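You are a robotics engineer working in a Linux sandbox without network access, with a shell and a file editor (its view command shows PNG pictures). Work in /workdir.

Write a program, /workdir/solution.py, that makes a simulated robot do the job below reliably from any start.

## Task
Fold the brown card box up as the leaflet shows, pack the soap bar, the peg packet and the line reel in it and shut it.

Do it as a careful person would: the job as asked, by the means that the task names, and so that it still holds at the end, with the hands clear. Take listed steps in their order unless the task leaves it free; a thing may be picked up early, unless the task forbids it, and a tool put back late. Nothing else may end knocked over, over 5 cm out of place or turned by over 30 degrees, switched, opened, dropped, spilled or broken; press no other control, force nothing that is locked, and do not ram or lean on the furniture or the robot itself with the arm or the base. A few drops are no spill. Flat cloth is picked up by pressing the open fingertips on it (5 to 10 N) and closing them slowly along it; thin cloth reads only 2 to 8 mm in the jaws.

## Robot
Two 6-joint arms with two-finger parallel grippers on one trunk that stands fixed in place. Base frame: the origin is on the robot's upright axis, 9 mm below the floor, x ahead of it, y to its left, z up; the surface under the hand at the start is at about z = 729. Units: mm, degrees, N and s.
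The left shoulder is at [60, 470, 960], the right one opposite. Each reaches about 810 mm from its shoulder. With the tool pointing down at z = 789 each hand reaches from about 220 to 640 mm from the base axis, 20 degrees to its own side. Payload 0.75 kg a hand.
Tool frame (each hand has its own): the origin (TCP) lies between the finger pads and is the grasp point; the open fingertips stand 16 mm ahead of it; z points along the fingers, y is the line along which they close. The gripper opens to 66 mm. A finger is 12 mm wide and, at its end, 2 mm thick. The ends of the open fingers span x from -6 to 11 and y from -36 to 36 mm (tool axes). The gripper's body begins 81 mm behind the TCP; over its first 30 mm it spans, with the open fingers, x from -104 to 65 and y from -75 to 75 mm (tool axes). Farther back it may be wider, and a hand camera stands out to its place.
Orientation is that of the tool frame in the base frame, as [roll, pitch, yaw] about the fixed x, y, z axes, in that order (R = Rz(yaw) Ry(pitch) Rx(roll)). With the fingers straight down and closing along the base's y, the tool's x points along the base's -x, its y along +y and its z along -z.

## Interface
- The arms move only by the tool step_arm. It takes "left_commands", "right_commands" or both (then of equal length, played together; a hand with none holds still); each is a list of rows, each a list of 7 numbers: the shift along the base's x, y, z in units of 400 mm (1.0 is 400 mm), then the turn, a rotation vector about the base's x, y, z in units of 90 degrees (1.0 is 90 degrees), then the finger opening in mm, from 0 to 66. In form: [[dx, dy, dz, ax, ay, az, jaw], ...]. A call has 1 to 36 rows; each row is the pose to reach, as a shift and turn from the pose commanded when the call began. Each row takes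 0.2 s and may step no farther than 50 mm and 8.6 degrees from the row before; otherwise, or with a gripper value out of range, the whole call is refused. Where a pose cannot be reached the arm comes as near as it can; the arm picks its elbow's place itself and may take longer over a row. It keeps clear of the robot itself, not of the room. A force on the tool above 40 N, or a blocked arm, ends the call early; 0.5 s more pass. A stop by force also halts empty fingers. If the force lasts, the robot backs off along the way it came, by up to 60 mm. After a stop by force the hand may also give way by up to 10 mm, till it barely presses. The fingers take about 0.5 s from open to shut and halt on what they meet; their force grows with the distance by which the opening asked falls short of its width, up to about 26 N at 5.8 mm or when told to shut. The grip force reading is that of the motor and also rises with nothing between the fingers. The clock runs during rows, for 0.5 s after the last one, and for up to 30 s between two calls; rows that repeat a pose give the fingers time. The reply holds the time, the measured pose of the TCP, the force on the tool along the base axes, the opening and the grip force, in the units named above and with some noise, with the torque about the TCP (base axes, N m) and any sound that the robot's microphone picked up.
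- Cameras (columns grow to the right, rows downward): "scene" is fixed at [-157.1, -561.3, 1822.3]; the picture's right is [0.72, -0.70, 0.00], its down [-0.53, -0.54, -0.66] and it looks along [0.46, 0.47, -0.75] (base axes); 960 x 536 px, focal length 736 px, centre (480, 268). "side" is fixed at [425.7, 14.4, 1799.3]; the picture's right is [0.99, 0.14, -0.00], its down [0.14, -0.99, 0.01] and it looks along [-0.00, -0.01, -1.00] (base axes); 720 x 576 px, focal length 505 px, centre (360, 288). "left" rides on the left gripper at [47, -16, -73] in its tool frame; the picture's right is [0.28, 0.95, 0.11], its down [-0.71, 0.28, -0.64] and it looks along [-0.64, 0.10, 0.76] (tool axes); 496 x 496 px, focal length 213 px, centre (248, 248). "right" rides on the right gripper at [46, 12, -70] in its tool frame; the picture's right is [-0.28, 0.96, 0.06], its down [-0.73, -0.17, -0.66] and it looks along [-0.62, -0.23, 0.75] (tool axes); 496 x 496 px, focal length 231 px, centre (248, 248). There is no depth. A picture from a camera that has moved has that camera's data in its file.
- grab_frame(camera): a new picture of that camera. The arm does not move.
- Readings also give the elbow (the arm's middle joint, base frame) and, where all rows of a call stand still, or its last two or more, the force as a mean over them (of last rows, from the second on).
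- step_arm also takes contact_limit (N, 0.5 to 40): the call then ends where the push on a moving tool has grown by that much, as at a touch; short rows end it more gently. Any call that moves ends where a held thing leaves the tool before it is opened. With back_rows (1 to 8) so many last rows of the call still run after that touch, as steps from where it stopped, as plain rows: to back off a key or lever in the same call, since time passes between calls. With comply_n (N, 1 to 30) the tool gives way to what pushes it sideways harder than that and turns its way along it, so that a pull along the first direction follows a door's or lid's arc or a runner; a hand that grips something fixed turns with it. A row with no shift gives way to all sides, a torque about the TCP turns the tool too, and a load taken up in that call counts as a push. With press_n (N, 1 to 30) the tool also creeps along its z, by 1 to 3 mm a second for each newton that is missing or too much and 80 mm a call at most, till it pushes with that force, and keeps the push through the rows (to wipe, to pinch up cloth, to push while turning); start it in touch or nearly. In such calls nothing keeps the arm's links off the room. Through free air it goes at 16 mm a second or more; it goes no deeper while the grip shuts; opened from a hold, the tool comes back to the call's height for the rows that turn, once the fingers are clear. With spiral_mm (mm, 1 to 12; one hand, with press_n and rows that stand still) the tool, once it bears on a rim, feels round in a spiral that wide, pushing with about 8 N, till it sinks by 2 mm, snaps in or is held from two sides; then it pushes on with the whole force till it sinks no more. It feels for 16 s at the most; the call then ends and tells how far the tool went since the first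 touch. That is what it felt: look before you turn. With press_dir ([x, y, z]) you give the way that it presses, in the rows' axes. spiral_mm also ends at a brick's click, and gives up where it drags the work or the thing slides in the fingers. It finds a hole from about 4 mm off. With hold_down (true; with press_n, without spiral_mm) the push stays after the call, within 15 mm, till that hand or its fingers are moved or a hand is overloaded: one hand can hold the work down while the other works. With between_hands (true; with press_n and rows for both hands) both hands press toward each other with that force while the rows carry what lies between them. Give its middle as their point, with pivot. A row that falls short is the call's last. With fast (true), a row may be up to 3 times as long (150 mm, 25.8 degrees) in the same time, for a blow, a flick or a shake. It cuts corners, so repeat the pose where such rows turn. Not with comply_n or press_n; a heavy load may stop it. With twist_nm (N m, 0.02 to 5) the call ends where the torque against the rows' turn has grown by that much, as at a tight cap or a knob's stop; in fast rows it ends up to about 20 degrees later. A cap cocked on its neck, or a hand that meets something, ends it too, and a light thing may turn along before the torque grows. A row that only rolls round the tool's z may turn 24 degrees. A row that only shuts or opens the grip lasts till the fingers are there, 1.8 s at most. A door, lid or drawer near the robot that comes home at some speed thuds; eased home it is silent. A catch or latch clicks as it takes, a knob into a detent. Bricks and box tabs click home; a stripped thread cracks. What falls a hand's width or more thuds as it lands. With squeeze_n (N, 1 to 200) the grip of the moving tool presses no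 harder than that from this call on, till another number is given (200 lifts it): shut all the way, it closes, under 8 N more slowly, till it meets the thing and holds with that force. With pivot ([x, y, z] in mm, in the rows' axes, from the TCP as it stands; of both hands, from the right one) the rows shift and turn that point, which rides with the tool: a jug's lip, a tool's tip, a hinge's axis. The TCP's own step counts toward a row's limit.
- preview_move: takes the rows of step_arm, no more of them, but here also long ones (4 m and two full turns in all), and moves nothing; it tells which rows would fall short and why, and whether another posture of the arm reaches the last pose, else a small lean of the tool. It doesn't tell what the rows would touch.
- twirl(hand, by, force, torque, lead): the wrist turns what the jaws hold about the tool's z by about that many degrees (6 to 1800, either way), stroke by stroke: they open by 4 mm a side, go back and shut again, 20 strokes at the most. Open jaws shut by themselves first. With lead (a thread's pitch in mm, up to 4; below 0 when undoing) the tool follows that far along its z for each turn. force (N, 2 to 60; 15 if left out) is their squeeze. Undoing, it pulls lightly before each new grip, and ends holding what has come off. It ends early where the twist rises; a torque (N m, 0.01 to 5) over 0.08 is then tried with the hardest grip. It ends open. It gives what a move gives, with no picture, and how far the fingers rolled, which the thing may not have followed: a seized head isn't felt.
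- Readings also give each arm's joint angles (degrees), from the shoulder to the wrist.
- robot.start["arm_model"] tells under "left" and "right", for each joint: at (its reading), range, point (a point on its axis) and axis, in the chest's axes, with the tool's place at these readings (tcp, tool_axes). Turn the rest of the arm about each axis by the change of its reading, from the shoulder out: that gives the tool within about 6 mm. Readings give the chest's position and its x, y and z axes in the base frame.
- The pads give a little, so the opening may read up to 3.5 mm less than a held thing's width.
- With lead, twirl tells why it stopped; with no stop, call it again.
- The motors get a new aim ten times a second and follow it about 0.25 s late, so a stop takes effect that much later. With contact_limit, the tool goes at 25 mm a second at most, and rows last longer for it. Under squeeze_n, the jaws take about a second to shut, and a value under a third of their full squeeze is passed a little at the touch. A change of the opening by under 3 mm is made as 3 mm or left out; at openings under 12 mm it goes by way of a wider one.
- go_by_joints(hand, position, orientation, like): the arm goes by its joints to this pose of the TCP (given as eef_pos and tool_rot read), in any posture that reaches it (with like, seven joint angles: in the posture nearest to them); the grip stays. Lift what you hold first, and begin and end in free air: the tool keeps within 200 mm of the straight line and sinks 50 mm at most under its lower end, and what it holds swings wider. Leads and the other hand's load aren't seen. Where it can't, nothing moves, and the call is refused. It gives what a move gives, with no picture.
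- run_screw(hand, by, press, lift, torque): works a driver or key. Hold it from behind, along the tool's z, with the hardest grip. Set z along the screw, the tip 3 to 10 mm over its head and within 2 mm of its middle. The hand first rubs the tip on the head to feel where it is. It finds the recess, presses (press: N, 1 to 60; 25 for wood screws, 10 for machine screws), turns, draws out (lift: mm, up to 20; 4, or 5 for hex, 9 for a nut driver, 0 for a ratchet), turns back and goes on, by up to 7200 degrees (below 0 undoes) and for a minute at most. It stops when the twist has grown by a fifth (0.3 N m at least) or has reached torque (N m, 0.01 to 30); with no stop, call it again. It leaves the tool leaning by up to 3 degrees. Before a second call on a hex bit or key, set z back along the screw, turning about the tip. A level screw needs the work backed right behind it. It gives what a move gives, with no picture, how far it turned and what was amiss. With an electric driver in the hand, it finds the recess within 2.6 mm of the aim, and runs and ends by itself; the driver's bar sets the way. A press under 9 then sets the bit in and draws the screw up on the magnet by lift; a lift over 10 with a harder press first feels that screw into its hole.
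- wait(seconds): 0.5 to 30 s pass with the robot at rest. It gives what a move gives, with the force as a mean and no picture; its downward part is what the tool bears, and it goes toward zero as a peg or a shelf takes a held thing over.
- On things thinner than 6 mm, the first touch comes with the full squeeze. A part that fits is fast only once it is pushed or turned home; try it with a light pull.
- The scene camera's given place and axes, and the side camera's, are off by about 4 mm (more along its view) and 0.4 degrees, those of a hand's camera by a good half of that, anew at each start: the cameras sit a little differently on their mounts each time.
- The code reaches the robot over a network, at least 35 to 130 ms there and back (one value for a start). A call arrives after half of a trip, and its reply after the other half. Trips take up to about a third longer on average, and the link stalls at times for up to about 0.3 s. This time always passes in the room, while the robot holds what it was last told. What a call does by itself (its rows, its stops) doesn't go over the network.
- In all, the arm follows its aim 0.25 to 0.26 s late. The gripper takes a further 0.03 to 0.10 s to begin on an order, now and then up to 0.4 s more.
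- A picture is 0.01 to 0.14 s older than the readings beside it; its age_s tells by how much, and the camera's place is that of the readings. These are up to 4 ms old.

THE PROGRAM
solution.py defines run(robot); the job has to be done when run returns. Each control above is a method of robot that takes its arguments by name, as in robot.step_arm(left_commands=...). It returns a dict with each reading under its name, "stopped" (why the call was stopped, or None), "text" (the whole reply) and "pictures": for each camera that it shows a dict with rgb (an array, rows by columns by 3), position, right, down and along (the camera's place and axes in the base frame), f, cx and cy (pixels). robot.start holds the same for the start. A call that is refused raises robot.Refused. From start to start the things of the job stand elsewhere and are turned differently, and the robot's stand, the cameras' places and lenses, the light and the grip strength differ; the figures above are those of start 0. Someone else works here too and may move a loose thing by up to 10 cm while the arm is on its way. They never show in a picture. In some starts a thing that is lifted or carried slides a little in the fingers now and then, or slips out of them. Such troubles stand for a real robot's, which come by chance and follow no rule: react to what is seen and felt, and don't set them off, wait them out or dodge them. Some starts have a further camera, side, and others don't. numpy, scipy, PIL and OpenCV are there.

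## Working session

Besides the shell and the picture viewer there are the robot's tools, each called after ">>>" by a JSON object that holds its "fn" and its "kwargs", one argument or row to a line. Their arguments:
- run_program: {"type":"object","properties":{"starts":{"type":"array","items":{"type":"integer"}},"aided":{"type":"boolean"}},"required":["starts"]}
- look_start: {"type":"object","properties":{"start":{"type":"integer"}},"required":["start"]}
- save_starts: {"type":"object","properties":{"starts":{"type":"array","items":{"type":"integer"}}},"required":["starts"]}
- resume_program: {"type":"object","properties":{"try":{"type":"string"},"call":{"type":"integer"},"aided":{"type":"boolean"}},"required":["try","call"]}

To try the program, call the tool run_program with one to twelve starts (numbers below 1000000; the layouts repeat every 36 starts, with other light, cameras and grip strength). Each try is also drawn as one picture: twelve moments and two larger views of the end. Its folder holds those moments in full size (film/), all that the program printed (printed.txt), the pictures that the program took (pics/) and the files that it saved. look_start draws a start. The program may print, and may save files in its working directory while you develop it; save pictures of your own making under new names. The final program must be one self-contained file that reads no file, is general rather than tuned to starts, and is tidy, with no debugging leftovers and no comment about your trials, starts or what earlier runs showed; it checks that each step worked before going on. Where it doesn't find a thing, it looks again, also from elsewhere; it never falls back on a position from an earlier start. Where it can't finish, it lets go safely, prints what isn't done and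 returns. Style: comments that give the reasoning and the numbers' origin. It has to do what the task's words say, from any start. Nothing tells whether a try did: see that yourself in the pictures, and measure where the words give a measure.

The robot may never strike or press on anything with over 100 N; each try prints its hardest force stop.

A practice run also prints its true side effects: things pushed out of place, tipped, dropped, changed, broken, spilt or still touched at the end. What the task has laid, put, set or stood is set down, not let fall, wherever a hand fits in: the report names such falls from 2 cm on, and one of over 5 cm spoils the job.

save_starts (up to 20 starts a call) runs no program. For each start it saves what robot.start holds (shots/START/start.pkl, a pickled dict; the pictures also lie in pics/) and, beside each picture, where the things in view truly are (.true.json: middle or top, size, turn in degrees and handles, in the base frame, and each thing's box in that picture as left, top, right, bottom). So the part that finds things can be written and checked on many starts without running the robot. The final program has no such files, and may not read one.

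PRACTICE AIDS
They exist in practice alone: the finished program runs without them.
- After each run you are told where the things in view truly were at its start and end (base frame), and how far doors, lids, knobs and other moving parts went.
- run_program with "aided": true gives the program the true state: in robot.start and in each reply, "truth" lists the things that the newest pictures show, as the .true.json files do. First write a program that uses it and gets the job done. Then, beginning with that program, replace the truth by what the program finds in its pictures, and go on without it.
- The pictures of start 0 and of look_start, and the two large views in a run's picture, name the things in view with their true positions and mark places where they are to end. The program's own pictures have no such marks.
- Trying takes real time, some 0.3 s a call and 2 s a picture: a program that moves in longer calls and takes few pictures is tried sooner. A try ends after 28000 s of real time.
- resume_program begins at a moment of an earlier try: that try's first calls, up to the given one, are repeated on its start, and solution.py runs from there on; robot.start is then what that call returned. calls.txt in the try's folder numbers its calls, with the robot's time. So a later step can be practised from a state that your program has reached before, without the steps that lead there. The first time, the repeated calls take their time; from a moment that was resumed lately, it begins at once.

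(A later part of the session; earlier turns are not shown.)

```bash
cd /workdir && cat src/e_fold.py; sed -n 1,400p src/f_job.py
```

```text
# ---------------------------------------------------------------- hand poses at a crease

DECK_X, DECK_Z = 186, 842
BLOCKS = np.array([[[-15, 15], [-75, 75], [-100, -75]], [[-115, -35], [-30, 30], [-145, -93]], [[30, 67], [-25, 25], [-97, -73]], [[-35, 35], [-35, 35], [-170, -100]]], float)
HULL = np.array([[x, y, z] for xs, ys, zs in BLOCKS for x in xs for y in ys for z in zs])
KNUCKLES = np.array([[i * x, j * y, z] for x, y, z in ((19, 54, -65), (8, 39, -25)) for i in (-1, 1) for j in (-1, 1)])


def polar(r, degrees, off=0.0):
    """A point r along a flap that stands at this angle and off to its outer side: (outward, up) from the crease."""
    a = np.radians(degrees)
    return np.array([r * np.cos(a) + off * np.sin(a), r * np.sin(a) - off * np.cos(a)])


class Plane:
    """Hand poses in an upright plane."""

    def __init__(self, origin, out, flip=1, tilt=0.0, up=Z):
        self.frame = pose(origin, np.array([np.cross(out, up), out, up]).T)
        self.rest = turn(Y, tilt) @ np.diag([-flip, flip, -1.0])
        self.flip = flip
        self.corner = 3.7 - 4.7 * np.clip(self.rest[2, 0] * 20, -1, 1)

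    def hand(self, point, lean, opening, tip=0, jaw=None):
        """The outer (1) or inner (-1) fingertip, or their middle, at a point; the hand leans inward."""
        r = turn(X, lean) @ self.rest
        t = self.frame @ pose([0, *point] - r @ [self.corner, tip * self.flip * opening / 2, 16], r)
        return t, float(np.clip(opening if jaw is None else jaw, 0, 66))

    def pinned(self, inset, lean, opening, jaw=None, up=0):
        """The inner fingertip on the card; as the hand leans, the tip rolls onto its 2 mm thick back."""
        return self.hand([-inset, 1 + up + 2.5 * np.sin(np.radians(max(0, lean)))], lean, opening, -1, jaw)


def erecting(c, wall, away=0):
    """The outer fingertip against the front wall, the inner one over the inner wall."""
    return c.hand(polar(np.interp(wall, [72, 88], [47, 39]), wall, CARD / 2) + [away, 0], -40, 66, 1)


def rolling(c):
    """The outer fingertip keeps the front wall upright while the inner one turns the inner wall down."""
    goals = []
    for slope, r, lean in ((160, 32, -34), (175, 32, -26), (188, 34, -19), (200, 37, -13), (212, 41, -8), (224, 44, -4), (236, 46, -1), (246, 48, 1)):
        inner = polar(r, slope, CARD / 2) + [-6, 50.5]
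        goals.append(c.hand(inner, lean, (1.5 - inner[0]) / np.cos(np.radians(lean)), -1))
    return goals


def astride(c, jaw, up=3, lean=2):
    return c.hand([-6 - (jaw < 40) * jaw / 5, up], lean, 0, 0, jaw)


def pushing(c, back, lid=0, along=150, away=0):
    """The shut fingers behind the lid: first with their backs on its far end, then with their tips on its face."""
    if back + lid < 68:
        return c.hand(polar(220, back, CARD / 2) - polar(18, 68, -2) + [away, 0], -45, 0)
    return c.hand(polar(WALL, back) + polar(along, back + lid, CARD / 2 + 2) + [away, 0], -45 + lid / 4, 0)


def lowering(c, lid):
    return pushing(c, 90, lid, 60)


def clasping(c, lid, away=0):
    """The open jaws round the lid's hinge: the inner tip on the lid, the outer one behind the upright back wall."""
    inner = polar(WALL, 90) + polar(58, 90 + lid, CARD / 2 + 1)
    return c.hand(inner + [away, 0], -np.degrees(np.arccos((1 - inner[0]) / 66)), 66, -1)


def swinging(c, back, lid):
    if lid > 25:
        return [clasping(c, 47, away) for away in (100, 50, 25, 12, 0, 0)] + [clasping(c, 62)]
    course = [(a,) for a in np.linspace(back - 8, 80, 8)] + [(90, 5, 130), (92, 20, 100), (92, 38, 80), (91, 54, 66), (90, 62, 60)]
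    return [pushing(c, back - 10, away=40)] + [pushing(c, *step) for step in course]


def guarding(c, away=0):
    return c.hand([4 + away, 30 + away], -45, 0)


HORN = [(62, 10, 62, -25), (64, -2, 62, -25), (66, -10, 61, -25), (66, -16, 60, -25), (72, -17, 58, -32), (78, -15, 57, -40), (83, -9, 57, -45)]


def horn(c, out, up, lean):
    return c.hand([out, up], lean, 0)


def section(box, angles, name, along=0.0, tilt=0.0, flip=1):
    """The plane across a crease."""
    parent, point, axis, _ = CUT[name]
    t = box @ frames(angles)[parent]
    return Plane(apply(t, np.array([*point, 0]) + along * abs(axis)), t[:3, :3] @ np.cross(Z, axis), flip, tilt, t[:3, 2])


def lifted(goal, by):
    return pose(by * Z) @ goal[0], goal[1]


# ---------------------------------------------------------------- the job

TILTS = (0, -10, 10, -18, 18, -25, 25)
PLACES = {"soap bar": (-33, -22), "peg packet": (0, 46), "line reel": (48, -22)}
DOWN = np.diag([-1.0, 1, -1])


class Folder:
    def __init__(self, robot):
        self.robot = robot
        self.hands = Hands(robot)
        self.eyes = Eyes(robot, self.hands.arms)
        self.arm = self.hands.left
        self.box, self.angles = None, {}
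        self.rng = np.random.default_rng(0)

    def upright(self, point, roll=0):
        """The hand pointing down at a point, rolled from the arm's own heading."""
        return pose(point, turn(Z, heading(point - self.arm.shoulder) + roll) @ DOWN)

    def park(self, arm):
        self.arm = arm
        self.hands.travel(arm.hand, (self.upright(arm.shoulder + [270, 0, 0]), 66), 940)
        self.arm = self.hands.left

    def vantage(self, roll):
        """A leaning pose of the hand, with about this roll, from which its camera sees much of the blank."""
        rim, rng = self.rim(), self.rng
        for _ in range(600):
            at = apply(self.box, rng.uniform([-200, -330, 60], [150, 200, 150]))
            lean = turn(Y, rng.uniform(-40, 35)) @ turn(X, rng.uniform(-35, 35))
            goal = pose(at, turn(Z, heading(at - self.arm.shoulder)) @ lean @ turn(Z, roll) @ DOWN)
            hull = apply(goal, HULL)
            if self.eyes.shows(self.arm.hand, goal, rim).sum() > 140 and 210 < hull[:, 0].min() and hull[:, 0].max() < 545 and self.arm.strain([(goal, 66)], self.box[2, 3] + 40) < 3:
                return goal, 66

    def survey(self):
        """Find the blank, and learn the errors of both arms and all cameras from pictures of it."""
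        eyes, left, right = self.eyes, self.hands.left, self.hands.right
        eyes.forget()
        if self.box is not None:
            self.hands.travel("left", (self.upright(self.rng.uniform([300, 150, 960], [420, 400, 1000])), 66), 940)
        views = [eyes.view(camera) for camera in eyes.first]
        self.box, clear = search(views, 721, {})
        for arm, other, rolls in ((right, left, np.linspace(-130, 130, 8)), (left, right, np.linspace(130, -130, 10))):
            self.park(other)
            self.arm = arm
            views += [eyes.view(camera) for camera in eyes.fixed]
            for roll in rolls:
                self.box, trust = eyes.calibrate(views, self.box)
                goal = self.vantage(roll)
                if goal:
                    self.hands.travel(arm.hand, goal, self.box[2, 3] + 140)
                    views.append(eyes.view(arm.hand))
        self.box, trust = eyes.calibrate(views, self.box, True)
        self.note(round(clear, 1), len(views), np.sort(trust)[:4], np.sort([v.support for v in views])[:3], self.hands.left.error, self.hands.right.error)
        agreed = [view.camera for view, weight in zip(views, trust) if weight > 0.3 and view.support > 0.42]
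        if agreed.count("left") < 7 or agreed.count("right") < 6:
            raise Failed("the pictures of the blank do not agree")
        for view in views:
            view.place = eyes.place(view)
        self.room, self.inland = chart(views, self.box)
        self.dump("survey", views)

    def overlook(self, name, aside):
        """Hold the open hand over a crease, a little to one side, so that the camera sees the flap move sideways."""
        parent, point, axis, _ = CUT[name]
        at = apply(self.box @ frames(self.angles)[parent], [*point, 0] + aside * np.cross(Z, axis))
        at = np.array([np.clip(at[0], 250, 520), at[1], max(self.box[2, 3] + 150, self.rim()[:, 2].max() + 45)])
        out = (at - self.arm.shoulder) * [1, 1, 0]
        beyond = max(0, np.linalg.norm(out) - 530)
        roll = 0 if beyond > 20 else wrap(heading(self.arm.true()[:3, 1]) - 90 - heading(out))
        self.hands.travel(self.arm.hand, (self.upright(at - beyond * unit(out), np.clip(roll, -160, 160)), 66), 0)
        return self.eyes.view(self.arm.hand)

    def look(self, *worked):
        for _ in range(3):
            before = self.box
            views = [self.overlook(worked[0] if worked else "base", aside) for aside in (-60, 60)]
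            self.see(views + [self.eyes.view(camera) for camera in self.eyes.fixed], worked)
            if self.support > 0.5 and self.amiss(before) < 60:
                return
        raise Failed("the box is not to be seen")

    def see(self, views, worked):
        found = [track(views, self.box, self.angles, worked)]
        if found[0][2] < 0.58:
            box = search(views, self.box[2, 3], self.angles, branch(worked))[0]
            found.append(track(views, box, self.angles, worked))
        self.box, self.angles, self.support = max(found, key=lambda state: state[2])

    def angle(self, name):
        return self.angles.get(name, 0)

    def raised(self, name):
        return self.angle(name) + (0.88 * self.angle("inner") if name == "top" else 0)

    def move(self, goals, pace=10, touching=False, rest=1, **options):
        options.setdefault('squeeze_n', 200)
        return self.hands.move(pace, () if touching else HANDS, rest, options, **{self.arm.hand: goals})

    def rim(self):
        t = panel_poses(self.box, self.angles)[EDGE_PANEL]
        return np.einsum("nij,nj->ni", t[:, :3, :3], EDGE_PLACE) + t[:, :3, 3]

    def travel(self, goal):
        shift, spin = gap(self.arm.true(), goal[0])
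        near = np.linalg.norm(shift[:2]) < 25 and np.linalg.norm(spin) < 0.6
        return self.hands.travel(self.arm.hand, goal, 0 if near else self.rim()[:, 2].max() + 45)

    def strain(self, goals):
        rim = self.rim()
        p = np.concatenate([apply(inverse(goal), rim) for goal, _ in goals])[:, None]
        room = np.maximum(BLOCKS[..., 0] - p, p - BLOCKS[..., 1]).max(2).min()
        if self.arm.hand == "left":
            hull = np.concatenate([apply(goal, HULL) for goal, _ in goals])
            foot = hull - (hull[:, 2:] - self.box[2, 3]) * 0.3 * X
            room = min(room, self.room[cells(foot[foot[:, 1] > 150])].min(initial=50) / 3)
        return self.arm.strain(goals, self.box[2, 3]) + 3 * max(0, 5 - room)

    def tips(self, c):
        """Inner and outer fingertip in the plane across a crease: (outward, up)."""
        return apply(inverse(c.frame) @ self.arm.true(), [[c.corner, s * c.flip * self.arm.opening / 2, 16] for s in (-1, 1)])[:, 1:]

    def crease(self, name, path, along=0.0, tilts=TILTS):
        """The way to hold the hand at a crease that makes path(crease) easiest for the arm."""
        best = None
        for tilt in tilts:
            for flip in (1, -1):
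                c = section(self.box, self.angles, name, along, tilt, flip)
                goals = path(c)
                cost = self.strain(goals) + abs(tilt) / 5 + abs(self.arm.posture(goals[0][0])[0] - self.arm.q).max() / 200
                if best is None or cost < best[0]:
                    best = cost, c, tilt, flip
        if best[0] < 12 or tilts is TILTS:
            self.note("crease", name, round(best[0], 1), best[2:])
        best[1].cost = best[0]
        return best[1]

    def amiss(self, target, box=None):
        """How far the blank's ends lie from where they should."""
        ends = [[0, -150, 0], [0, 250, 0]]
        return np.linalg.norm(apply(target, ends) - apply(self.box if box is None else box, ends), axis=1).max()

    def drag(self, target, within=16):
        """Slide the blank under a fingertip; it trails like a sledge, so the place of the finger steers it."""
        def outcome(point):
            step, yaw = (apply(target, point) - apply(self.box, point)) / 10, heading(self.box[:3, 0])
            for _ in range(10):
                lever = turn(Z, yaw) @ (point - [0, 55, 0])
                yaw += np.degrees(np.cross(lever, step)[2] / (lever @ lever + 150 ** 2))
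            return pose(apply(target, point), turn(Z, yaw)) @ pose(-point)

        def stroke(point):
            down = self.upright(apply(self.box, point))
            return [(down, 0), (outcome(point) @ inverse(self.box) @ down, 0)]

        for _ in range(6):
            if self.amiss(target) < within:
                return
            points = [np.array([u, v, 17.0]) for u in (-60, 0, 60) for v in (-60, 0, 55, 115, 190, 270)]
            down, there = stroke(min(points, key=lambda p: self.amiss(target, outcome(p)) + 5 * self.arm.strain(stroke(p), self.box[2, 3])))
            self.travel(lifted(down, 8))
            self.move(down, 4, True)
            self.arm.push = -6 * Z
            self.move([down, there], 15, True)
            self.arm.push = 0 * Z
            self.move(lifted(there, 30), 15)
            self.box = there[0] @ inverse(down[0]) @ self.box
            self.look()

    def settle(self, goal, within=0.8):
        """Repeat a move in free air until the friction's leftover is small."""
        for _ in range(3):
            if np.linalg.norm(apply(self.arm.true(), TIP) - apply(goal[0], TIP)) < within:
                break
            self.move(goal)

    def pin(self, down, aside=0 * Z, force=17):
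        self.travel((pose(aside + 5 * Z) @ down[0], down[1]))
        self.settle(lifted(down, 4))
        self.move(down, 4, True, 0)
        self.arm.push = -force * Z
        self.move([down, down], 4, True, 0)

    def slope(self, c):
        inner, outer = self.tips(c)
        return heading(outer - inner)

    def bite(self, c, inset, width, jaw):
        """Take the edge of a flat flap, with the outer fingertip right on the table."""
        card, span = self.tips(c)[0, 1], inset + width - 1.5
        self.move([c.pinned(inset, -1.5, span)] * 2 + [c.pinned(inset, -5, span, up=2)], 20, True, 0)
        level = np.degrees((self.tips(c)[1, 1] - card) / span)
        lean = level + 0.5
        self.move([c.pinned(inset, lean, span)] * 2, 20, True, 0)
        self.move([c.pinned(inset, lean, span, jaw)] * 2, 20, True, 0, squeeze_n=8)
        held = self.arm.opening
        for _ in range(8):
            if self.arm.opening < max(held - 1.5, jaw + 0.4):
                break
            lean -= np.clip(self.slope(c) - level, 0.25, 0.6)
            self.move([c.pinned(inset, lean, span, jaw)], 20, True, 0, squeeze_n=8)
        self.note("bite", *np.round([level, lean, self.slope(c), held, self.arm.opening], 1))

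    def peel(self, name, width, along=0.0, hold=5):
        """Lift a flap by its edge."""
        begin = max(0, self.raised(name))
        flat = begin < 5
        edge = polar(width, begin, CARD / 2)
        inset = min(11 if flat else 15, 63.5 - edge[0])
        for top in (48, 42, 36, 28, 20):
            c = self.crease(name, lambda c: [c.pinned(inset, lean, inset + edge[0] - 8) for lean in np.linspace(0, top, 7)], along, (0,) if flat else TILTS)
            if c.cost < 12:
                break
        self.pin(c.pinned(inset, -1.5, min(66, inset + edge[0] + 5 + begin / 4)), 9 * (name == "front") * c.frame[:3, 1])
        span = inset + edge[0] - 1.5
        if flat:
            self.bite(c, inset, edge[0], edge[0] + (2.5 if name == "top" else 0.5))
        else:
            self.move([c.pinned(inset, -2, span + 1)], 20, True, 0)
            self.move([c.pinned(inset, -2, span, span - 10)] * 3, 20, True, 0, squeeze_n=8)
        self.feel(c)
        left, high = self.arm.opening + 1 - edge[0], 0 if flat else edge[1] + 1
        course = []
        for rise in np.r_[np.arange(1.5, 24, 1.5), np.arange(24, 90, 4)] if flat else np.arange(3, 90, 4):
            line = polar(width, begin * (not flat) + rise, CARD / 2) + [left, -CARD / 2]
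            span = np.sqrt(line @ line - high ** 2)
            lean = heading(line) - heading([span, high])
            if lean < top and (left > 0.5 and begin + rise < 86 or not course):
                course.append((lean, span - 1))
        self.move([c.pinned(inset, lean, span, min(width - 1.5, span - 5)) for lean, span in course], 20, True, 0, squeeze_n=9)
        self.robot.wait(seconds=hold)
        self.feel(c, name)
        back = course[:-8:-1] if self.arm.grip > 2 else course[-1:]
        self.move([c.pinned(inset, *step) for step in back], 20, True, 0, squeeze_n=9)
        self.arm.push = 0 * Z
        lean, span = back[-1]
        aside = -6 if name == "front" else 4
        self.move([c.pinned(inset, lean, span, up=6)] * 3 + [c.pinned(inset, lean, 66, up=6)] * 2 + [c.pinned(4, lean, 66, up=5), c.pinned(4, 0, 66, up=5), c.pinned(aside, 0, 66, up=25)], 15, squeeze_n=9)
        self.look(name)

    def check(self, name, least):
        if self.raised(name) < least:
            raise Failed(f"a crease ({name if isinstance(name, str) else name[0]}) stays at {self.raised(name):.0f} degrees")

    def lift(self, name, width, along=0.0):
        for _ in range(7):
            if self.raised(name) < 38:
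                self.peel(name, width, along)
        self.check(name, 33)

    def fold(self, name, width, most, enough, along=0.0, hold=8):
        self.lift(name, width, along)
        for _ in range(4):
            if self.raised(name) < enough:
                self.lay(name, width, most, along, hold)
        self.check(name, enough - 4)

    def lay(self, name, width, most, along=0.0, hold=0):
        """Pin behind a half raised flap; shut and roll the jaws so that the outer finger lays it over."""
        begin = self.raised(name)
        edge = polar(width, begin, CARD / 2)
        inset = min(60 - max(edge[0], 2), 52)

        def course(top):
            steep = min(most, 90 + top)
            for angle in np.linspace(begin, most, 16):
                lean = top * np.clip((angle - 65) / (steep - 70), 0, 1)
                if angle <= steep:
                    yield angle, lean, (polar(width, angle, CARD / 2) + [inset, -CARD / 2]) @ polar(1, lean)
                else:
                    line = polar(polar(inset, top)[1] * (1.03 - (angle - steep) / 250), angle, CARD / 2) + [inset, -CARD / 2]
                    yield angle, heading(line), np.linalg.norm(line)

        top = min(45, width + 45 - inset)
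        while True:
            c = self.crease(name, lambda c: [c.pinned(inset, lean, o) for _, lean, o in list(course(top))[::2]], along)
            if c.cost < 12 or top < 20:
                break
            top -= 6
        steps = list(course(top))
        self.note(np.round([inset, top, *steps[-1]]))
        self.pin(c.pinned(inset, 0, min(66, steps[0][2] + 10)))
        self.move([c.pinned(inset, lean, o) for _, lean, o in steps], 20, True, 1, squeeze_n=22)
        if hold:
            self.robot.wait(seconds=hold)
        self.feel(c, name)
        back = [step for step in steps[::-2] if step[0] > 0.5 * most]
        self.arm.push = -12 * Z
        self.move([c.pinned(inset, lean, o) for _, lean, o in back] + [c.pinned(inset, back[-1][1], 66)], 20, True, 0)
        self.arm.push = 0 * Z
        self.move([c.hand([-inset, 8], back[-1][1], 66, -1), c.hand([-min(inset, 28), 25], 0, 66, -1)], 15)
        self.look(*[n for n in branch([name]) if n == name or n[0] == "ear"])

    def ear(self, s, e, top=146, tip=5):
        name = ("ear", s, e)
        stands = self.angles["side", s]
        corner = apply(self.box, [s * HALF_U, e * EAR_V, 0])

        def held(way, side, angle, jaw=0, out=0, load=0):
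            flip, tilt = way
            r = turn(Z, s * e * tilt) @ np.array([np.cross(flip * Z, -s * X), flip * Z, -s * X]).T
            tipped = about(corner, self.box[:3, 0], e * tip * np.interp(load, [0, 12, 130], [0, 0.6, 1]))
            at = [s * (146 - 22 + out), e * (EAR_V + 30 - tilt / 6), 0]
            return tipped @ self.box @ frames({("side", s): side, name: angle})[name] @ pose(at - r @ TIP, r), jaw

        def above(way, angle, jaw):
            return lifted((pose(held(way, stands, angle, jaw, 22)[0][:3, 3], held(way, 86, angle, jaw)[0][:3, :3]), jaw), 16)

        now, side = self.angles.get(name, 0), 82
        cost = lambda way: self.strain([above(way, now, 40)] + [held(way, side, a) for a in np.linspace(now, top, 8)]) + abs(way[1]) / 10
        way = min([(flip, tilt) for flip in (1, -1) for tilt in (0, 15, 30)], key=cost)
        self.note(name, way, cost(way))
        self.travel(above(way, now, 40))
        self.move([held(way, stands, now, 40)], 10)
        self.move([held(way, stands, now)] * 3 + [held(way, side, a, load=a - now) for a in np.linspace(now, top, 22)], 20, True)
        self.robot.wait(seconds=6)
        self.feel(None, name)
        rest = 0.6 * top + 2
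        self.move([held(way, side, a, load=4 * (a - rest - 8)) for a in np.linspace(top, rest, 10)] + [held(way, 97, rest)] * 2 + [held(way, 97, rest, 20)] * 2 + [lifted(above(way, rest, 20), 12)], 20)
        self.look(name)

    def lack(self, box, rim, keep, foot):
        """By how much the box at a pose would come too near the other things, or miss the table under a point."""
        return max(0, keep - self.room[cells(apply(box, rim))].min()) + max(0, 15 - self.inland[cells(apply(box, [*foot, 0]))])

    def spot(self, x, y, yaw=0, keep=30, foot=(0, 0), v=0):
        """The clear pose nearest to the one that puts the point v of the box's middle line at (x, y)."""
        rim = apply(inverse(self.box), self.rim()[::3])

        def placed(option):
            return pose([x + option[0], y + option[1], self.box[2, 3]], turn(Z, yaw + option[2])) @ pose(-v * Y)

        def cost(option):
            box = placed(option)
            lever = np.linalg.norm((apply(box, [*foot, 0]) - self.hands.left.shoulder)[:2])
            return abs(option) @ [1 / 5, 1 / 12, 1 / 2] + self.lack(box, rim, keep, foot) + max(0, 285 - lever) / 2

        best = min(np.mgrid[0:61:10, -40:161:10, -9:16:3].reshape(3, -1).T, key=cost)
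        self.note("spot", best + [x, y, yaw], round(self.lack(placed(best), rim, keep, foot), 1))
        return placed(best)

    def beside_tray(self, strain):
        """The clear pose at which the right arm works best at the front wall; strain(box) rates the work."""
        rim = apply(inverse(self.box), self.rim())
        rim = rim[rim[:, 2] < 16]

        def nearest(x, yaw):
            return min((pose([x, y, self.box[2, 3]], turn(Z, yaw)) for y in range(90, 260, 4)), key=lambda box: self.lack(box, rim, 11, (-45, 90)) + box[1, 3] / 20)

        def cost(box):
            return strain(box) + self.lack(box, rim, 11, (-45, 90)) + abs(heading(box[:3, 0]) - 5) / 10 + abs(box[0, 3] - 345) / 20

        best = min((nearest(x, yaw) for x in range(315, 376, 15) for yaw in range(-5, 36, 5)), key=cost)
        self.note("beside", best[:2, 3], round(heading(best[:3, 0])), round(cost(best)))
        return best

    def sides(self):
        for s in (-1, 1):
            name = ("side", s)
            place = self.spot(390 - 8 * s, 230, 12, foot=(-152, 0))
            if self.angle(("side", -1)) < 60:
                self.drag(place, 14)
            elif self.amiss(place) > 20:
                self.shift(place, [("side", -1)])
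            self.lift(name, WALL)
            for most in (135, 154, 158, 162):
                if self.angle(name) < 86.5:
                    self.lay(name, WALL, most, hold=3 if most < 140 else 8)
            self.check(name, 82)

    def ears(self):
        place = self.spot(400, 320, keep=45)
        for e in (1, -1):
            for s in (1, -1):
                for _ in range(3):
                    if self.angle(("ear", s, e)) < 76:
                        if self.amiss(place) > 30:
                            self.shift(place)
                        self.ear(s, e)
                self.check(("ear", s, e), 70)

    def front(self):
        def strain(box):
            ways = [section(box, {}, "front", -38, tilt, -1) for tilt in (0, 18)]
            return min(self.hands.right.strain([erecting(c, 50)] + rolling(c)[1::3] + [astride(c, 32)], box[2, 3]) for c in ways)

        if self.angle("front") < 28:
            self.shift(self.spot(380, 310))
        if self.angle("front") < 10:
            self.fold("top", 56.5, 146, 79)
        for _ in range(6):
            if self.angle("front") < 36:
                self.peel("front", 52.5, hold=8)
        self.check("front", 28)
        for s in (1, -1):
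            self.shift(self.box, [("side", s)], 3)
        self.shift(self.beside_tray(strain))
        self.tuck()
```

```bash
cd /workdir && sed -n 401,760p src/f_job.py; cat dev.py; cat x/j3.py x/j4.py; cat same.py
```

```text
    def lid(self):
        for x, y, foot, name, *fold in ((402, 330, (-140, 239), ("wing", -1), 42.9, 165, 93, 15), (365, 450, (140, 239), ("wing", 1), 42.9, 165, 93, 15), (380, 450, (0, 356), "flap", 42.4, 118, 58)):
            place = self.spot(x, y, foot=foot, v=224)
            if self.angle("back") < 8 and self.raised(name) < fold[2]:
                if self.amiss(place) > 20:
                    self.shift(place)
                self.fold(name, *fold)
        for s in (1, -1, 1, -1):
            if self.angle("back") < 18:
                self.back_wall(s)
        self.check("back", 14)

    def hold_down(self, point):
        """Press the shut left hand on the card."""
        down = self.upright(apply(self.box, [*point, 17])), 0
        self.travel(lifted(down, 8))
        self.move(down, 4, True)
        self.arm.push = -12 * Z
        self.move([down, down], 4, True)
        return down

    def seat(self, arm, c, lean, force, meanwhile=None):
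        """Press on the front wall's top with shut fingers, which drives the tabs down."""
        def at(up, out=0):
            t = c.hand([out - 7, up], lean, 0)[0]
            return t if lean else t @ about(TIP, Z, roll), 0

        working, self.arm = self.arm, arm
        roll = min((90, -90), key=lambda a: abs(arm.posture(c.hand([0, 55], 0, 0)[0] @ about(TIP, Z, a))[0][5]))
        self.travel(at(90, -2 * lean))
        self.settle(at(64))
        self.move(at(54), 3, True, 0)
        arm.push = -force * Z
        self.move([at(52.5)] * 8, 3, True)
        self.feel(c, "front")
        self.arm = working
        if meanwhile:
            meanwhile()
        arm.push = 0 * Z
        self.hands.move(15, **{arm.hand: [at(66), at(90, -2 * lean)]})

    def tuck(self):
        """Push the front wall upright, roll its inner half over the ears and squeeze the two together till the tabs click."""
        down = self.hold_down((20, 105))
        self.arm = self.hands.right
        self.look("front")
        front, self.hands.clicks = min(55, self.angle("front")), 0

        def straddle(up):
            jaw = np.clip(self.arm.opening + 6, 18, 32)
            self.move([astride(c, jaw, up)] * 2, 5)
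            self.settle(astride(c, jaw, up), 1.5)

        def squeeze():
            for force in (200, 6, 3):
                self.move([astride(c, 0, 8, 0)] * 9, 5, True, squeeze_n=force)
                self.feel(c, "front")

        c = min((self.crease("front", lambda c: [erecting(c, front), erecting(c, 88)] + rolling(c)[1::2] + [astride(c, 32)], along) for along in (0, -20, -40)), key=lambda c: max(c.cost, 5))
        self.travel(lifted(erecting(c, front, 30), 35))
        self.settle(erecting(c, front, 6), 1.5)
        for wall in [*np.linspace(front + 8, 88, 4), 88, 88, 88]:
            self.move(erecting(c, wall), 6, True, 0)
            if self.arm.insist(7) < 1.5 and wall == 88:
                break
        self.feel(c, "front")
        for goal in rolling(c):
            self.move(goal, 4, True, 0)
            self.arm.insist(12)
        self.feel(c, "front")
        self.arm.load = 0 * Z
        for _ in range(6):
            if not 12 < self.arm.opening < 36:
                break
            straddle(3)
            self.move([astride(c, 0, lean=lean) for lean in [2] * 6 + [0, -2, -4, -6] + [-8] * 8], 5, True)
            self.feel(c, "front")
        self.hands.left.push = 0 * Z
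        self.hands.move(left=[lifted(down, 30), pose([0, 150, 150]) @ down[0]])
        for attempt in range(5 if self.arm.opening < 20 else 0):
            if self.hands.clicks < 2:
                straddle(7)
                if attempt and not self.hands.clicks:
                    self.seat(self.hands.left, section(self.box, {}, "front", 82, -22, -1), 48, 28, squeeze)
                else:
                    squeeze()
        self.move([(self.arm.true(), 66)] * 3 + [astride(c, 66, 75, 0)])
        if self.hands.clicks:
            self.angles.update({"front": 90, "top": 86, "inner": 93, **{name: 90 for s in (-1, 1) for name in (("side", s), ("ear", s, -1))}})
            self.seat(self.arm, c, 0, 9)
        self.park(self.arm)
        if not self.hands.clicks:
            self.angles["front"] = 52
            self.look("inner")
            raise Failed("the front wall's tabs do not click home")

    def shift(self, target, walls=(("side", -1), ("side", 1)), nudge=0):
        """Take the blank by a wall and slide it to a pose."""
        def held(c, a, f=0, jaw=0, r=29):
            t, jaw = c.hand(polar(r, a), a - 90, 0, 0, jaw)
            return blend(self.box, target, f) @ inverse(self.box) @ t, jaw

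        def cost(way):
            c = section(self.box, self.angles, *way)
            return max(self.strain([held(c, 90)]), self.arm.strain([held(c, 90, f) for f in (0, 0.5, 1)] + [held(c, 90, 1, r=70)], self.box[2, 3])) + abs(way[1]) / 20 + abs(way[2]) / 10

        for _ in range(3):
            way = min([(wall, along, tilt, flip) for wall in walls for along in (0, -45, 45) for tilt in (0, -20, 20) for flip in (1, -1)], key=cost)
            self.note(way, cost(way))
            c, stands = section(self.box, self.angles, *way), self.angle(way[0])
            self.travel(held(c, stands, 0, 40, 60))
            self.move([held(c, stands, 0, 40)] + [held(c, stands, f) for f in (0, 0, 0, 0.25, 0.5, 0.75, 1)] + [held(c, 90 + nudge, 1)] * 3
                      + [held(c, 90, 1, 30)] * 2 + [held(c, 90, 1, 30, 70)], 12)
            self.box = target
            self.look()
            if self.amiss(target) < 25:
                return
            walls = [wall for wall in walls if wall != way[0]] or walls
        raise Failed("the box does not slide to its place")

    def back_wall(self, s):
        """Take the box by a side and tip it over its back crease while the table holds the lid."""
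        hinge = apply(self.box, [0, HALF_V, 0])

        def held(way, tipped, jaw=0, back=0):
            t = section(self.box, self.angles, ("side", s), 25, *way).hand([0, 15], 0, 0)[0] @ pose(-back * Z)
            return pose(min(tipped / 5, 3) * Z) @ about(hinge, self.box[:3, 0], -tipped) @ t, jaw

        def cost(way):
            return max(self.strain([held(way, 0)]), self.arm.strain([held(way, a) for a in range(0, 91, 15)], self.box[2, 3]))

        way = min([(s * tilt, flip) for tilt in (25, 35, 15, 45) for flip in (1, -1)], key=cost)
        self.note(s, way, cost(way), held(way, 0)[0][:3, 2])
        self.travel(held(way, 0, 40, 60))
        self.move([held(way, 0, 40)] + [held(way, 0)] * 5 + [held(way, a) for a in np.linspace(0, 90, 20)], 20, True)
        self.robot.wait(seconds=8)
        self.feel(None, "back")
        if self.arm.opening > 0.8:
            self.move([held(way, a) for a in np.linspace(90, 0, 14)] + [held(way, 0, 30)] * 3 + [held(way, 0, 30, 70)], 15)
        self.look("back")

    def use(self, arm):
        """Work with this arm from now on; the other one gets out of its way."""
        if arm is not self.arm:
            self.park(self.arm)
            self.arm = arm

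    def resting(self, thing):
        """A thing's pose let down on what lies under it: the box's floor, the tray or the table."""
        boxed = abs(apply(inverse(self.box), thing[:3, 3])[:2]).max() < HALF_V
        height = CARD / 2 if boxed else 2.6 if self.room[cells(thing[:3, 3])] < 0 else -CARD / 2
        return pose([*thing[:2, 3], self.box[2, 3] + height], thing[:3, :3])

    def seek(self, name):
        """The likeliest places of a thing, best first: by the fixed cameras, else by the hands' cameras from several stations."""
        self.park(self.arm)
        stations = [("right", 390, -170), ("right", 470, -130), ("right", 300, -250), ("left", 300, 90), ("left", *self.box[:2, 3])]
        found = []
        for camera, *point in [[camera] for camera in self.eyes.fixed] + stations:
            if point:
                self.use(self.hands.arms[camera])
                self.travel((self.upright(np.array([*point, 950]) + self.rng.uniform(-15, 15, 3)), 66))
            fit, top, width = locate(self.eyes.view(camera), name, [450, -70, self.box[2, 3] + TALL], 400)
            self.found(name, camera, (fit, top, width))
            found.append((fit, self.resting(top)))
            if fit > 1.6:
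                break
        return [thing for _, thing in sorted(found, key=lambda option: -option[0])[:4]]

    def halfway(self):
        """A free place on the table that both hands reach."""
        points = np.mgrid[290:421:5, -60:121:5, 0:1].reshape(3, -1).T + (self.box[2, 3] - CARD / 2) * Z
        near = np.linalg.norm(points[:, None, :2] - self.rim()[:, :2], axis=2).min(1)
        room = np.min([self.room[cells(points)], self.inland[cells(points)] + 10, near - 20], 0)
        far = np.max([np.linalg.norm(points - arm.shoulder, axis=1) for arm in self.hands.arms.values()], 0)
        return points[np.argmin(far + 4 * np.maximum(0, 65 - room) + abs(points[:, 0] - 310))]

    def carriage(self, name, thing):
        """The easiest way to take a thing: the arm, the hand's pose on the thing, and where it goes (its slot, else halfway)."""
        slot, halfway = self.box @ pose([*PLACES[name], CARD / 2]), self.halfway()
        holds = []
        for tilt, skew, spin in np.ndindex(9, 3, 12):
            tilt, skew, spin = 9 * tilt - 36, 7 * skew - 7, 30 * spin
            if name == "line reel" or spin % 180 == 0:
                r = turn(Z, spin) @ turn(Y, tilt) @ turn(X, skew) @ DOWN
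                holds.append((abs(tilt) / 7 + abs(skew) / 2, spin, pose((12 + abs(tilt) / 20 + abs(skew) / 2.5) * Z - r @ (TIP - 8 * Z), r)))
        best, working = (np.inf,), self.arm
        for cost, spin, hold in sorted(holds, key=lambda option: option[0]):
            take = thing @ hold
            for self.arm in self.hands.arms.values():
                if cost < best[0] and np.linalg.norm(apply(take, -200 * Z) - self.arm.shoulder) < 600:
                    swing = heading(halfway - self.arm.shoulder) - heading(thing[:3, 3] - self.arm.shoulder)
                    targets = [(0, slot @ pose(r=turn(Z, a - spin))) for a in (0, 180)]
                    targets += [(8, pose(halfway, turn(Z, swing + a) @ thing[:3, :3])) for a in (0, -50, 50)]
                    for detour, target in targets:
                        if cost + detour < best[0] and np.linalg.norm(apply(target @ hold, -200 * Z) - self.arm.shoulder) < 600:
                            path = [(pose(up * Z) @ blend(take, target @ hold, f), 0) for f, up in ((0, 0), (0, 60), (0.3, 60), (0.7, 60), (1, 60), (1, 0))]
                            total = cost + detour + self.strain(path) + np.linalg.norm(gap(thing, target)[1]) / 3
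                            best = min(best, (total, self.arm, hold, target), key=lambda option: option[0])
        self.arm = working
        self.note("carry", name, round(best[0], 1), *([best[1].hand, best[2][:3, 2].round(2), best[3][:2, 3]] if best[1:] else []))
        return best[1:] if best[0] < 100 else None

    def carry(self, take, put, width, rise):
        """Pick a thing up and set it down; tell whether it came along."""
        wide = min(66, width + 11)
        self.move(lifted((take, wide), 26))
        self.settle(lifted((take, wide), 26))
        self.move(lifted((take, wide), 8), 6, True)
        held = self.arm.true()[2, 3] < take[2, 3] + 12
        if held:
            self.move([(take, wide)] * 2, 6, True, 0)
            self.move([(take, 0)] * 7, 6, True, squeeze_n=10)
            self.hands.carrying = True
            for goal, pace in ((lifted((take, 0), rise), 10), (lifted((put, 0), rise), 20), ((put, 0), 8)):
                self.feel()
                for _ in range(2):
                    if self.arm.opening < width - 10 or not self.move(goal, pace, squeeze_n=10):
                        break
                    self.move([(self.arm.true(), 0)] * 7, squeeze_n=10)
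            self.hands.carrying, held = False, self.arm.opening > width - 10
        here = self.arm.true(), min(66, self.arm.opening + 10) if held else wide
        self.move([here] * 3 + [lifted(here, 60)], 15)
        return held

    def stow(self, name, *guesses):
        """Bring a thing to its slot in the box, with a close look before each grasp; tell where it lies."""
        for _ in range(14):
            thing, *guesses = guesses or self.seek(name)
            way = self.carriage(name, thing)
            if not way:
                continue
            self.hover(thing, *way)
            fit, top, width = locate(self.eyes.view(self.arm.hand), name, thing[:3, 3] + TALL * Z, 110)
            self.found(name, self.arm.hand, (fit, top, width))
            moved, thing = np.linalg.norm((top - thing)[:2, 3]) > 20, self.resting(top)
            off = inverse(self.box @ pose([*PLACES[name], 0])) @ thing
            if fit > 0.8 and abs(off[:2, 3]).max() < 8 and (name == "line reel" or abs(off[1, 0]) < 0.2):
                return thing
            if fit > 0.8 and moved:
                guesses = [thing, *guesses]
            elif fit > 1.05 and (way := self.carriage(name, thing)):
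                _, hold, target = way
                self.hover(thing, *way)
                clear = all(apply(inverse(self.box), t[:3, 3])[1] < -HALF_V for t in (thing, target))
                guesses = [target if self.carry(thing @ hold, target @ hold, width, 38 if clear else 64) else thing]
        raise Failed(f"the {name} is not found, out of reach or does not stay in the jaws")

    def hover(self, thing, arm, hold, _):
        self.use(arm)
        self.travel((thing @ hold @ pose(-75 * Z), 66))

    def pack(self):
        packed = {}
        for name in GOODS:
            packed[name] = self.stow(name)
            self.use(self.hands.left)
            self.look()
        for name, thing in packed.items():
            self.stow(name, thing)

    def close(self):
        """The left hand pushes the lid over; the right one first stops the box from sliding, then tucks the flap in."""
        left, right, begin = self.hands.left, self.hands.right, (self.angle("back"), self.angle("lid"))
        pressing = clasping if begin[1] > 25 else lowering
        self.arm = right
        front = self.crease("front", lambda c: [guarding(c)] + [horn(c, *step[1:]) for step in HORN[::2]])
        self.arm = left
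        back = self.crease("back", lambda c: swinging(c, *begin)[::3])
        swing = swinging(back, *begin)
        self.travel(swing[0])
        self.arm = right
        self.travel(guarding(front, 15))
        self.settle(guarding(front), 1.5)
        self.arm = left
        self.move(swing[1:-4], 15, True, 0)
        self.spy("up", front)
        for goal in swing[-4:]:
            self.move(goal, 10, True, 0)
            left.insist(6)
            self.spy("over", front)
        self.hands.move(10, right=[horn(front, 30, 45, -35), horn(front, 30, 62, -25)])
        for lid, *finger in HORN:
            self.hands.move(6, (), 0, left=pressing(back, lid), right=horn(front, *finger))
< truncated lines 286-287 >
...           right.insist(5)
            self.spy("horn", front)
        right.load = 0 * Z
        self.hands.move(20, right=[horn(front, 10, 70, -45), horn(front, 90, 130, -30)])
        self.spy("out", front)
        for lid in (87, 90, 90):
            self.move(pressing(back, lid), 5, True, 0)
            left.insist(12)
        self.robot.wait(seconds=8)
        self.spy("pressed", front)
        left.load = 0 * Z
        self.move([pressing(back, 60), pushing(back, 90, 30, 80, 30)[0], pushing(back, 60, 20, 200, 30)], 15)
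        self.park(right)
        self.spy("free", front)

    def shut(self):
        def strain(box):
            fronts = [section(box, {}, "front", 0, tilt, -1) for tilt in (0, 18)]
            backs = [section(box, {}, "back", 0, tilt, flip) for tilt in (0, -18) for flip in (1, -1)]
            return (min(self.hands.right.strain([guarding(c), horn(c, *HORN[3][1:])], box[2, 3]) for c in fronts)
                    + min(self.hands.left.strain(swinging(c, 30, 0)[::4], box[2, 3]) for c in backs))

        place = self.beside_tray(strain)
        if self.amiss(place) > 20:
            self.shift(place)
        self.close()
        self.angles.update(back=50, lid=55)
        views = [self.overlook("base", aside) for aside in (-160, -40)]
        self.dump("end", views)
        slope, likeness = lid_slope(views, self.box)
        self.note("lid", slope, likeness)
        if slope > 4 or likeness < 0.5:
            self.look("back", "lid", "flap")
            raise Failed("the lid does not stay shut")

    def let_go(self):
        """Stop pushing, set down what is carried, open both hands and take them away."""
        arms = self.hands.arms
        for arm in arms.values():
            arm.push, arm.load = 0 * Z, 0 * Z
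        if self.hands.carrying:
            here = self.arm.true()
            self.move(lifted((here, 0), self.box[2, 3] + 18 - here[2, 3]), 5, True, squeeze_n=10)
            self.hands.carrying = False
        for self.arm in sorted(arms.values(), key=lambda arm: arm is not self.arm):
            here = self.arm.true(), min(66, self.arm.opening + 20)
            try:
                self.move([lifted(here, 3)] * 3 + [lifted(here, 50)])
                self.park(self.arm)
            except (Failed, self.robot.Refused) as why:
                print(f"A hand stays where it is: {why}")
        self.arm = self.hands.left

    def work(self, first=0):
        steps = [(self.survey, "find the blank"), (self.sides, "fold the sides up"), (self.ears, "turn the ears in"), (self.front, "lock the front wall"),
                 (self.lid, "bend the back wall, wings and flap"), (self.pack, "pack the goods"), (self.shut, "shut the lid")]
        for k, (step, _) in list(enumerate(steps))[first:]:
            for _ in range(3):
                try:
                    if k:
                        self.use(self.hands.left)
                        self.look()
                    step()
                    break
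                except (Failed, self.robot.Refused) as error:
                    why = error
                    self.note("FAIL", step.__name__, why)
                    self.let_go()
            else:
                print(f"Stopped: {why}. Not done: {', '.join(text for _, text in steps[k:])}.")
                return
        self.park(self.arm)
        print("The box is folded, packed and shut.")
import pickle
np.set_printoptions(precision=1,suppress=True,linewidth=200)
def log(*a):
    with open('log.txt','a') as f: print(*a,file=f)
def draw(view,panels,place=None,s=2,col=(0,255,255),img=None):
    place=view.place if place is None else place
    im=cv2.resize(view.rgb,None,fx=s,fy=s,interpolation=cv2.INTER_CUBIC) if img is None else img
    e=Edges(view,place,panels,2)
    for p,sc in zip(e.pixel,e.score): cv2.circle(im,tuple(int(round(a)) for a in (p+.5)*s-.5),1,col if sc[1:4].max()>.3 else (255,0,0),-1)
    return im
OFFS={18:{'left':[-0.09,0.0,-0.1,0.5,0.29,2.3],'right':[0.09,0.15,-0.38,-0.18,0.47,-1.19]}}
NAMES={'front wall':'front','wall top':'top','inner wall':'inner','back wall':'back','lid':'lid','lid flap':'flap','left side':('side',-1),'right side':('side',1),'left lid wing':('wing',-1),'right lid wing':('wing',1),
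 'left front ear':('ear',-1,-1),'right front ear':('ear',1,-1),'left back ear':('ear',-1,1),'right back ear':('ear',1,1)}
def short(n): return n if isinstance(n,str) else n[0][0]+''.join('+' if k>0 else '-' for k in n[1:])
MID={'base':(0,0),'front':(0,-114.8),'top':(0,-143.6),'inner':(0,-172),'back':(0,114.7),'lid':(0,224.4)}
for s_ in (-1,1):
    MID['side',s_]=(122.1*s_,0); MID['ear',s_,-1]=(122.1*s_,-115.1); MID['ear',s_,1]=(122.1*s_,114.2)
def true_state(truth,A):
    C={}
    for t in truth:
        n=t['name'].replace('brown card box ','')
        if n in NAMES: A[NAMES[n]]=t['now']; C[NAMES[n]]=t['centre']
        if n=='brown card box': C['base']=t['centre']
    F=frames(A); ks=[k for k in C if k in MID and (CUT[k][0] in C or k=='base')]
    if len(ks)<3: return None,C
    p=np.array([apply(F[k],[*MID[k],0]) for k in ks]); q=np.array([C[k] for k in ks])
    r=Rotation.align_vectors(q-q.mean(0),p-p.mean(0))[0].as_matrix()
    if r[2,2]>np.cos(np.radians(.8)): r=turn(Z,heading(r[:,0]))
    return pose(q.mean(0)-r@p.mean(0),r),C
def tr(robot,label,cams=('side','scene'),A={}):
    T=[]
    for c in cams:
        r=robot.grab_frame(camera=c); T+=r['truth']
        from PIL import Image
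        tr.n=getattr(tr,'n',0)+1; Image.fromarray(r['pictures'][c]['rgb']).save(f't{tr.n:03d}_{c}_{label}.png')
    B,C=true_state(T,A)
    log(getattr(robot,'n','')-len(cams),label,None if B is None else f'{B[:3,3]} yaw {heading(B[:3,0]):.1f} tilt {np.degrees(np.arccos(min(1,B[2,2]))):.0f}',' '.join(f'{short(n)}={A[n]:.1f}'+'?'*(n not in C) for n in PANELS if n in A and abs(A[n])>.6))
    return B,dict(A)
def hand(p,toward,across,at=(3.5,0,16)):
    z=unit(toward); y=unit(np.asarray(across,float)-z*(z@across)); R=np.array([np.cross(y,z),y,z]).T
    return pose(np.asarray(p,float)-R@at,R)
import time
class Dev(Folder):
    cheat=True; verbose=True
    def note(s,*a): log('  #',*[short(k) if isinstance(k,tuple) and k in CUT else k for k in a])
    def truth(s):
        s.real=getattr(s,'real',{}); B,C=true_state(s.robot.seen,s.real); s.robot.seen=[]
        if B is not None:
            if not hasattr(s,'off'): s.off=s.box@inverse(B); log('  # off',(s.box-B)[:3,3],round(heading(s.off[:3,0]),2))
            B=s.off@B
        return B,C
    def dump(s,name,views,**k): pickle.dump(dict(views=[(v.camera,v.rgb,v.f,v.centre,v.place) for v in views],box=s.box,**k),open(name+'.pkl','wb'))
    def found(s,name,camera,f):
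        t=[t for t in s.robot.seen if t['name']==name][-1:]; s.robot.seen=[]; p=f[1]
        e=[f"| err {p[:2,3]-t[0]['centre'][:2]-(s.off-np.eye(4))[:2]@p[:,3]} {wrap(heading(p[:3,0])-t[0]['yaw'],180):.0f} w{f[2]-t[0]['size'][1]:+.0f}"] if t and hasattr(s,'off') else []
        log(s.robot.n-1,f"t{s.hands.reply['t']:.0f}",name[:4],camera,f'fit {f[0]:.2f}',p[:2,3].round(),round(heading(p[:3,0])),*e)
    def survey(s):
        super().survey()
        if s.robot.seen: s.truth()
    def feel(s,c=None,n=None):
        a={}
        if n and s.verbose and not s.fake and 'truth' in s.robot.start: true_state(s.robot.grab_frame(camera=s.arm.hand)['truth'],a); s.robot.seen=[]
        log('   ',st(s,c) if c else f'F {s.arm.force} o {s.arm.opening}',*[f'{short(k)}={a[k]:.0f}' for k in ([CUT[n][0]]*(n[0]=='ear')+[k for k in branch([n]) if k==n or k[0]!='ear']+[('ear',1,-1),('side',1)]*(n=='front') if n else []) if k in a],'clicks %d'%s.hands.clicks if n=='front' else '')
    def spy(s,label,c):
        if s.fake or 'truth' not in s.robot.start: return
        a={}; r=s.robot.grab_frame(camera='scene'); B,_=true_state(r['truth'],a); s.robot.seen=[]
        tips=[apply(inverse(c.frame)@A.true(),TIP)[1:] for A in (s.hands.left,s.hands.right)]
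        log(s.robot.n-1,label,None if B is None else (inverse(s.box)@s.off@B)[:3,3],*[f'{short(k)}={a[k]:.0f}' for k in branch(['back']) if k in a],'L',tips[0],s.hands.left.load,'R',tips[1],s.hands.right.load)
    def see(s,views,worked):
        if s.fake:
            s.support=.7
            for n in worked[:1]: s.angles[n]=min(s.angle(n)+(25 if n[0]!='ear' else 110),{'ear':85,'side':91,'wing':95}.get(n[0],80))
            return
        before=s.box.copy(),dict(s.angles); t=time.process_time(); err=None
        try: super().see(views,worked)
        except Failed as e: err=e
        t=time.process_time()-t
        head=f"{s.robot.n-len(views)+1} t{s.hands.reply['t']:.0f}/{time.time()-s.robot.t0:.0f} {'+'.join(map(short,worked[:1])) or 'pose'}"
        B,C=s.truth() if s.robot.seen else (None,{})
        pickle.dump(dict(views=[(v.camera,v.rgb,v.f,v.centre,v.place) for v in views],worked=worked,before=before,true=(B,dict(getattr(s,'real',{})),list(C)),got=(s.box,s.angles)),open(f'look{s.robot.n:04d}.pkl','wb'))
        if B is None:
            log(head,s.box[:2,3],f'{heading(s.box[:3,0]):.1f}',*[f'{short(n)}={a:.0f}' for n,a in s.angles.items() if n in worked or abs(a-before[1].get(n,0))>2],f'sup {s.support:.2f}')
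        else:
            E={n:s.angle(n)-s.real[n] for n in s.real if n in C}; d=s.amiss(B)
            bad=d>4 or any(abs(e)>8 for n,e in E.items() if n!='inner')
            log(head,B[:2,3],f'{heading(B[:3,0]):.1f}',*[f'{short(n)}={a:.0f}' for n,a in s.real.items() if n in worked or abs(a-before[1].get(n,0))>3],f'| err {d:.1f}',*[f'{short(n)}{e:+.0f}' for n,e in E.items() if abs(e)>2.5],f'sup {s.support:.2f} {t:.1f}s'+' BAD'*bool(bad))
            if bad and s.cheat: s.box,s.angles,err=pose([*B[:2,3],s.box[2,3]],turn(Z,heading(B[:3,0]))),{n:a for n,a in s.real.items() if n in s.angles or abs(a)>3},None
        s.robot.save()
        if err: raise err
class Tap:
    """robot wrapper: saves the program's state before each call, keyed by the last motion's time, for resume_program"""
    def __init__(s,robot): s.r=robot; s.start=robot.start; s.Refused=robot.Refused; s.J=None; s.last=None; s.n=0; s.seen=[]; s.t0=time.time()
    def save(s):
        if s.J is None or s.last is None or type(s.r).__name__=='Fake': return
        if hasattr(s.J,'room') and not hasattr(s.J,'maps'):
            s.J.maps='/workdir/maps/%.0f.pkl'%s.J.room.sum(); pickle.dump((s.J.room,s.J.inland),open(s.J.maps,'wb'))
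        st=({h:dict(a.__dict__) for h,a in s.J.hands.arms.items()},{k:v for k,v in s.J.__dict__.items() if k not in ('robot','hands','arm','eyes','room','inland') and not callable(v)},s.n,
            {k:v for k,v in s.J.eyes.__dict__.items() if k not in ('robot','arms','first')} if hasattr(s.J,'eyes') else {})
        pickle.dump(st,open(key(s.last),'wb'))
    def __getattr__(s,n):
        def f(**k):
            s.n+=1; r=getattr(s.r,n)(**k)
            if 'left_eef_pos' in r: s.last=r
            if n=='grab_frame': s.seen+=r.get('truth',[])
            return r
        return f
def key(r): return '/workdir/state/'+'_'.join(f'{a:.1f}' for a in [r['t'],*r['left_eef_pos'],*r['right_eef_pos']])+'.pkl'
def dev(robot,i=18,cls=None):
    import glob
    robot=Tap(robot)
    if not robot.start.get('pictures'):
        robot.start=dict(robot.start,pictures={})
        for c in ('scene','side','left','right'):
            try: robot.start['pictures'].update(robot.r.grab_frame(camera=c)['pictures'])
            except robot.Refused: pass
    J=(cls or Dev)(robot); robot.J=J
    if robot.start['t']>1:
        me=np.array([robot.start['t'],*robot.start['left_eef_pos'],*robot.start['right_eef_pos']])
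        f=min(glob.glob('/workdir/state/*'),key=lambda f:abs(np.array(f[15:-4].split('_'),float)-me)@[3,1,1,1,1,1,1])
        arms,job,robot.n,eyes=pickle.load(open(f,'rb')); log('resumed',f[15:-4],me)
        for g in sorted(glob.glob('/workdir/runs/*/calls.txt'))[::-1]:
            k=[int(l.split()[0]) for l in open(g) if l.split()[1:4]==[f"{robot.start['t']:.1f}",'s','step_arm'] and abs(int(l.split()[0])-robot.n)<6]
            if k: robot.n=k[0]+len(robot.start['pictures']); break
        for h in HANDS: J.hands.arms[h].__dict__.update(arms[h],error=arms[h]['error'][:6])
        J.__dict__.update(job)
        if 'maps' in job: J.room,J.inland=pickle.load(open(J.maps,'rb'))
        if eyes: J.eyes.__dict__.update(eyes)
    play=J.hands.play
    def play2(*a,**k): r=play(*a,**k); robot.save(); return r
    J.hands.play=play2
    J.fake=type(robot.r).__name__=='Fake'
    return J

def run(robot):
    try: main(robot)
    except Failed as e: log('FAILED',e)
def ang(J,n):
    a={}; true_state(J.robot.grab_frame(camera='left' if n!='front' else 'scene')['truth'],a); return a.get(n) if n not in('top','front','inner') else ' '.join(f'{a[k]:.0f}' if k in a else '?' for k in['front','top','inner']+[('side',-1),('side',1),('ear',-1,-1),('ear',1,-1)]*(n=='front'))
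def st(J,c):
    A=J.arm; t=apply(inverse(c.frame)@A.true(),[[c.corner,s*c.flip*A.opening/2,16] for s in (-1,1)])
    return f"in {t[0,1]:.1f},{t[0,2]:.1f} out {t[1,1]:.1f},{t[1,2]:.1f} ({heading(t[1,1:]):.1f}) P {A.push+A.load} F {A.force} o {A.opening} g {J.hands.reply[A.hand+'_grasp_force']}"
def probe(J,c,name,tag=''):
    a={}; B,_=true_state(J.robot.grab_frame(camera=J.arm.hand)['truth'],a); J.robot.seen=[]
    d=0 if B is None else ((J.off@B)[:3,3]-J.box[:3,3])@c.frame[:3,1]
    t=J.tips(c); A=J.arm
    log(f"  {tag} lean {heading(t[1]-t[0]):.1f} flap",*[f'{a.get(n,np.nan):.1f}' for n in branch([name])[:2]],f"o {A.opening} g {J.hands.reply[A.hand+'_grasp_force']} in {t[0,0]-d:.1f},{t[0,1]:.1f} out {t[1,0]-d:.1f},{t[1,1]:.1f} d {d:.1f} F {A.force@c.frame[:3,1]:.0f},{A.force[2]:.0f}")
    return a.get(name,0)
def main(robot):
    J=dev(robot); J.cheat=False
    if J.fake:
        t=robot.start['truth']; J.box=true_state(t,{})[0]; J.room,J.inland=chart(list(J.eyes.first.values()),J.box)
        robot.r['text']='click'
        J.pack=lambda: None
    J.work(int(J.fake))
def main(robot):
    robot.start['pictures'].pop('side',None)
    J=dev(robot); J.cheat=False
    log('fixed',J.eyes.fixed)
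    J.work()
# which functions/constants differ (docstrings and comments aside): python3 same.py OLD NEW
import ast,sys,difflib
def parts(f):
    t=ast.parse(open(f).read()); o={}
    for n in ast.walk(t):
        if isinstance(n,(ast.FunctionDef,ast.ClassDef,ast.Module)) and ast.get_docstring(n): n.body=n.body[1:] or [ast.Pass()]
    for n in t.body:
        if isinstance(n,ast.ClassDef): o.update({n.name+'.'+getattr(m,'name','_'):ast.unparse(m) for m in n.body})
        else: o[getattr(n,'name',None) or ast.unparse(n).split(' =')[0]]=ast.unparse(n)
    return o
a,b=map(parts,sys.argv[1:3])
for k in {**a,**b}:
    if a.get(k)!=b.get(k):
        print('*',k)
        for l in difflib.unified_diff(a.get(k,'').split('\n'),b.get(k,'').split('\n'),n=0,lineterm=''):
            if l[0] in '+-' and l[:3] not in('+++','---') and l[1:].strip(): print('   ',l[0],l[1:].strip()[:170])
```

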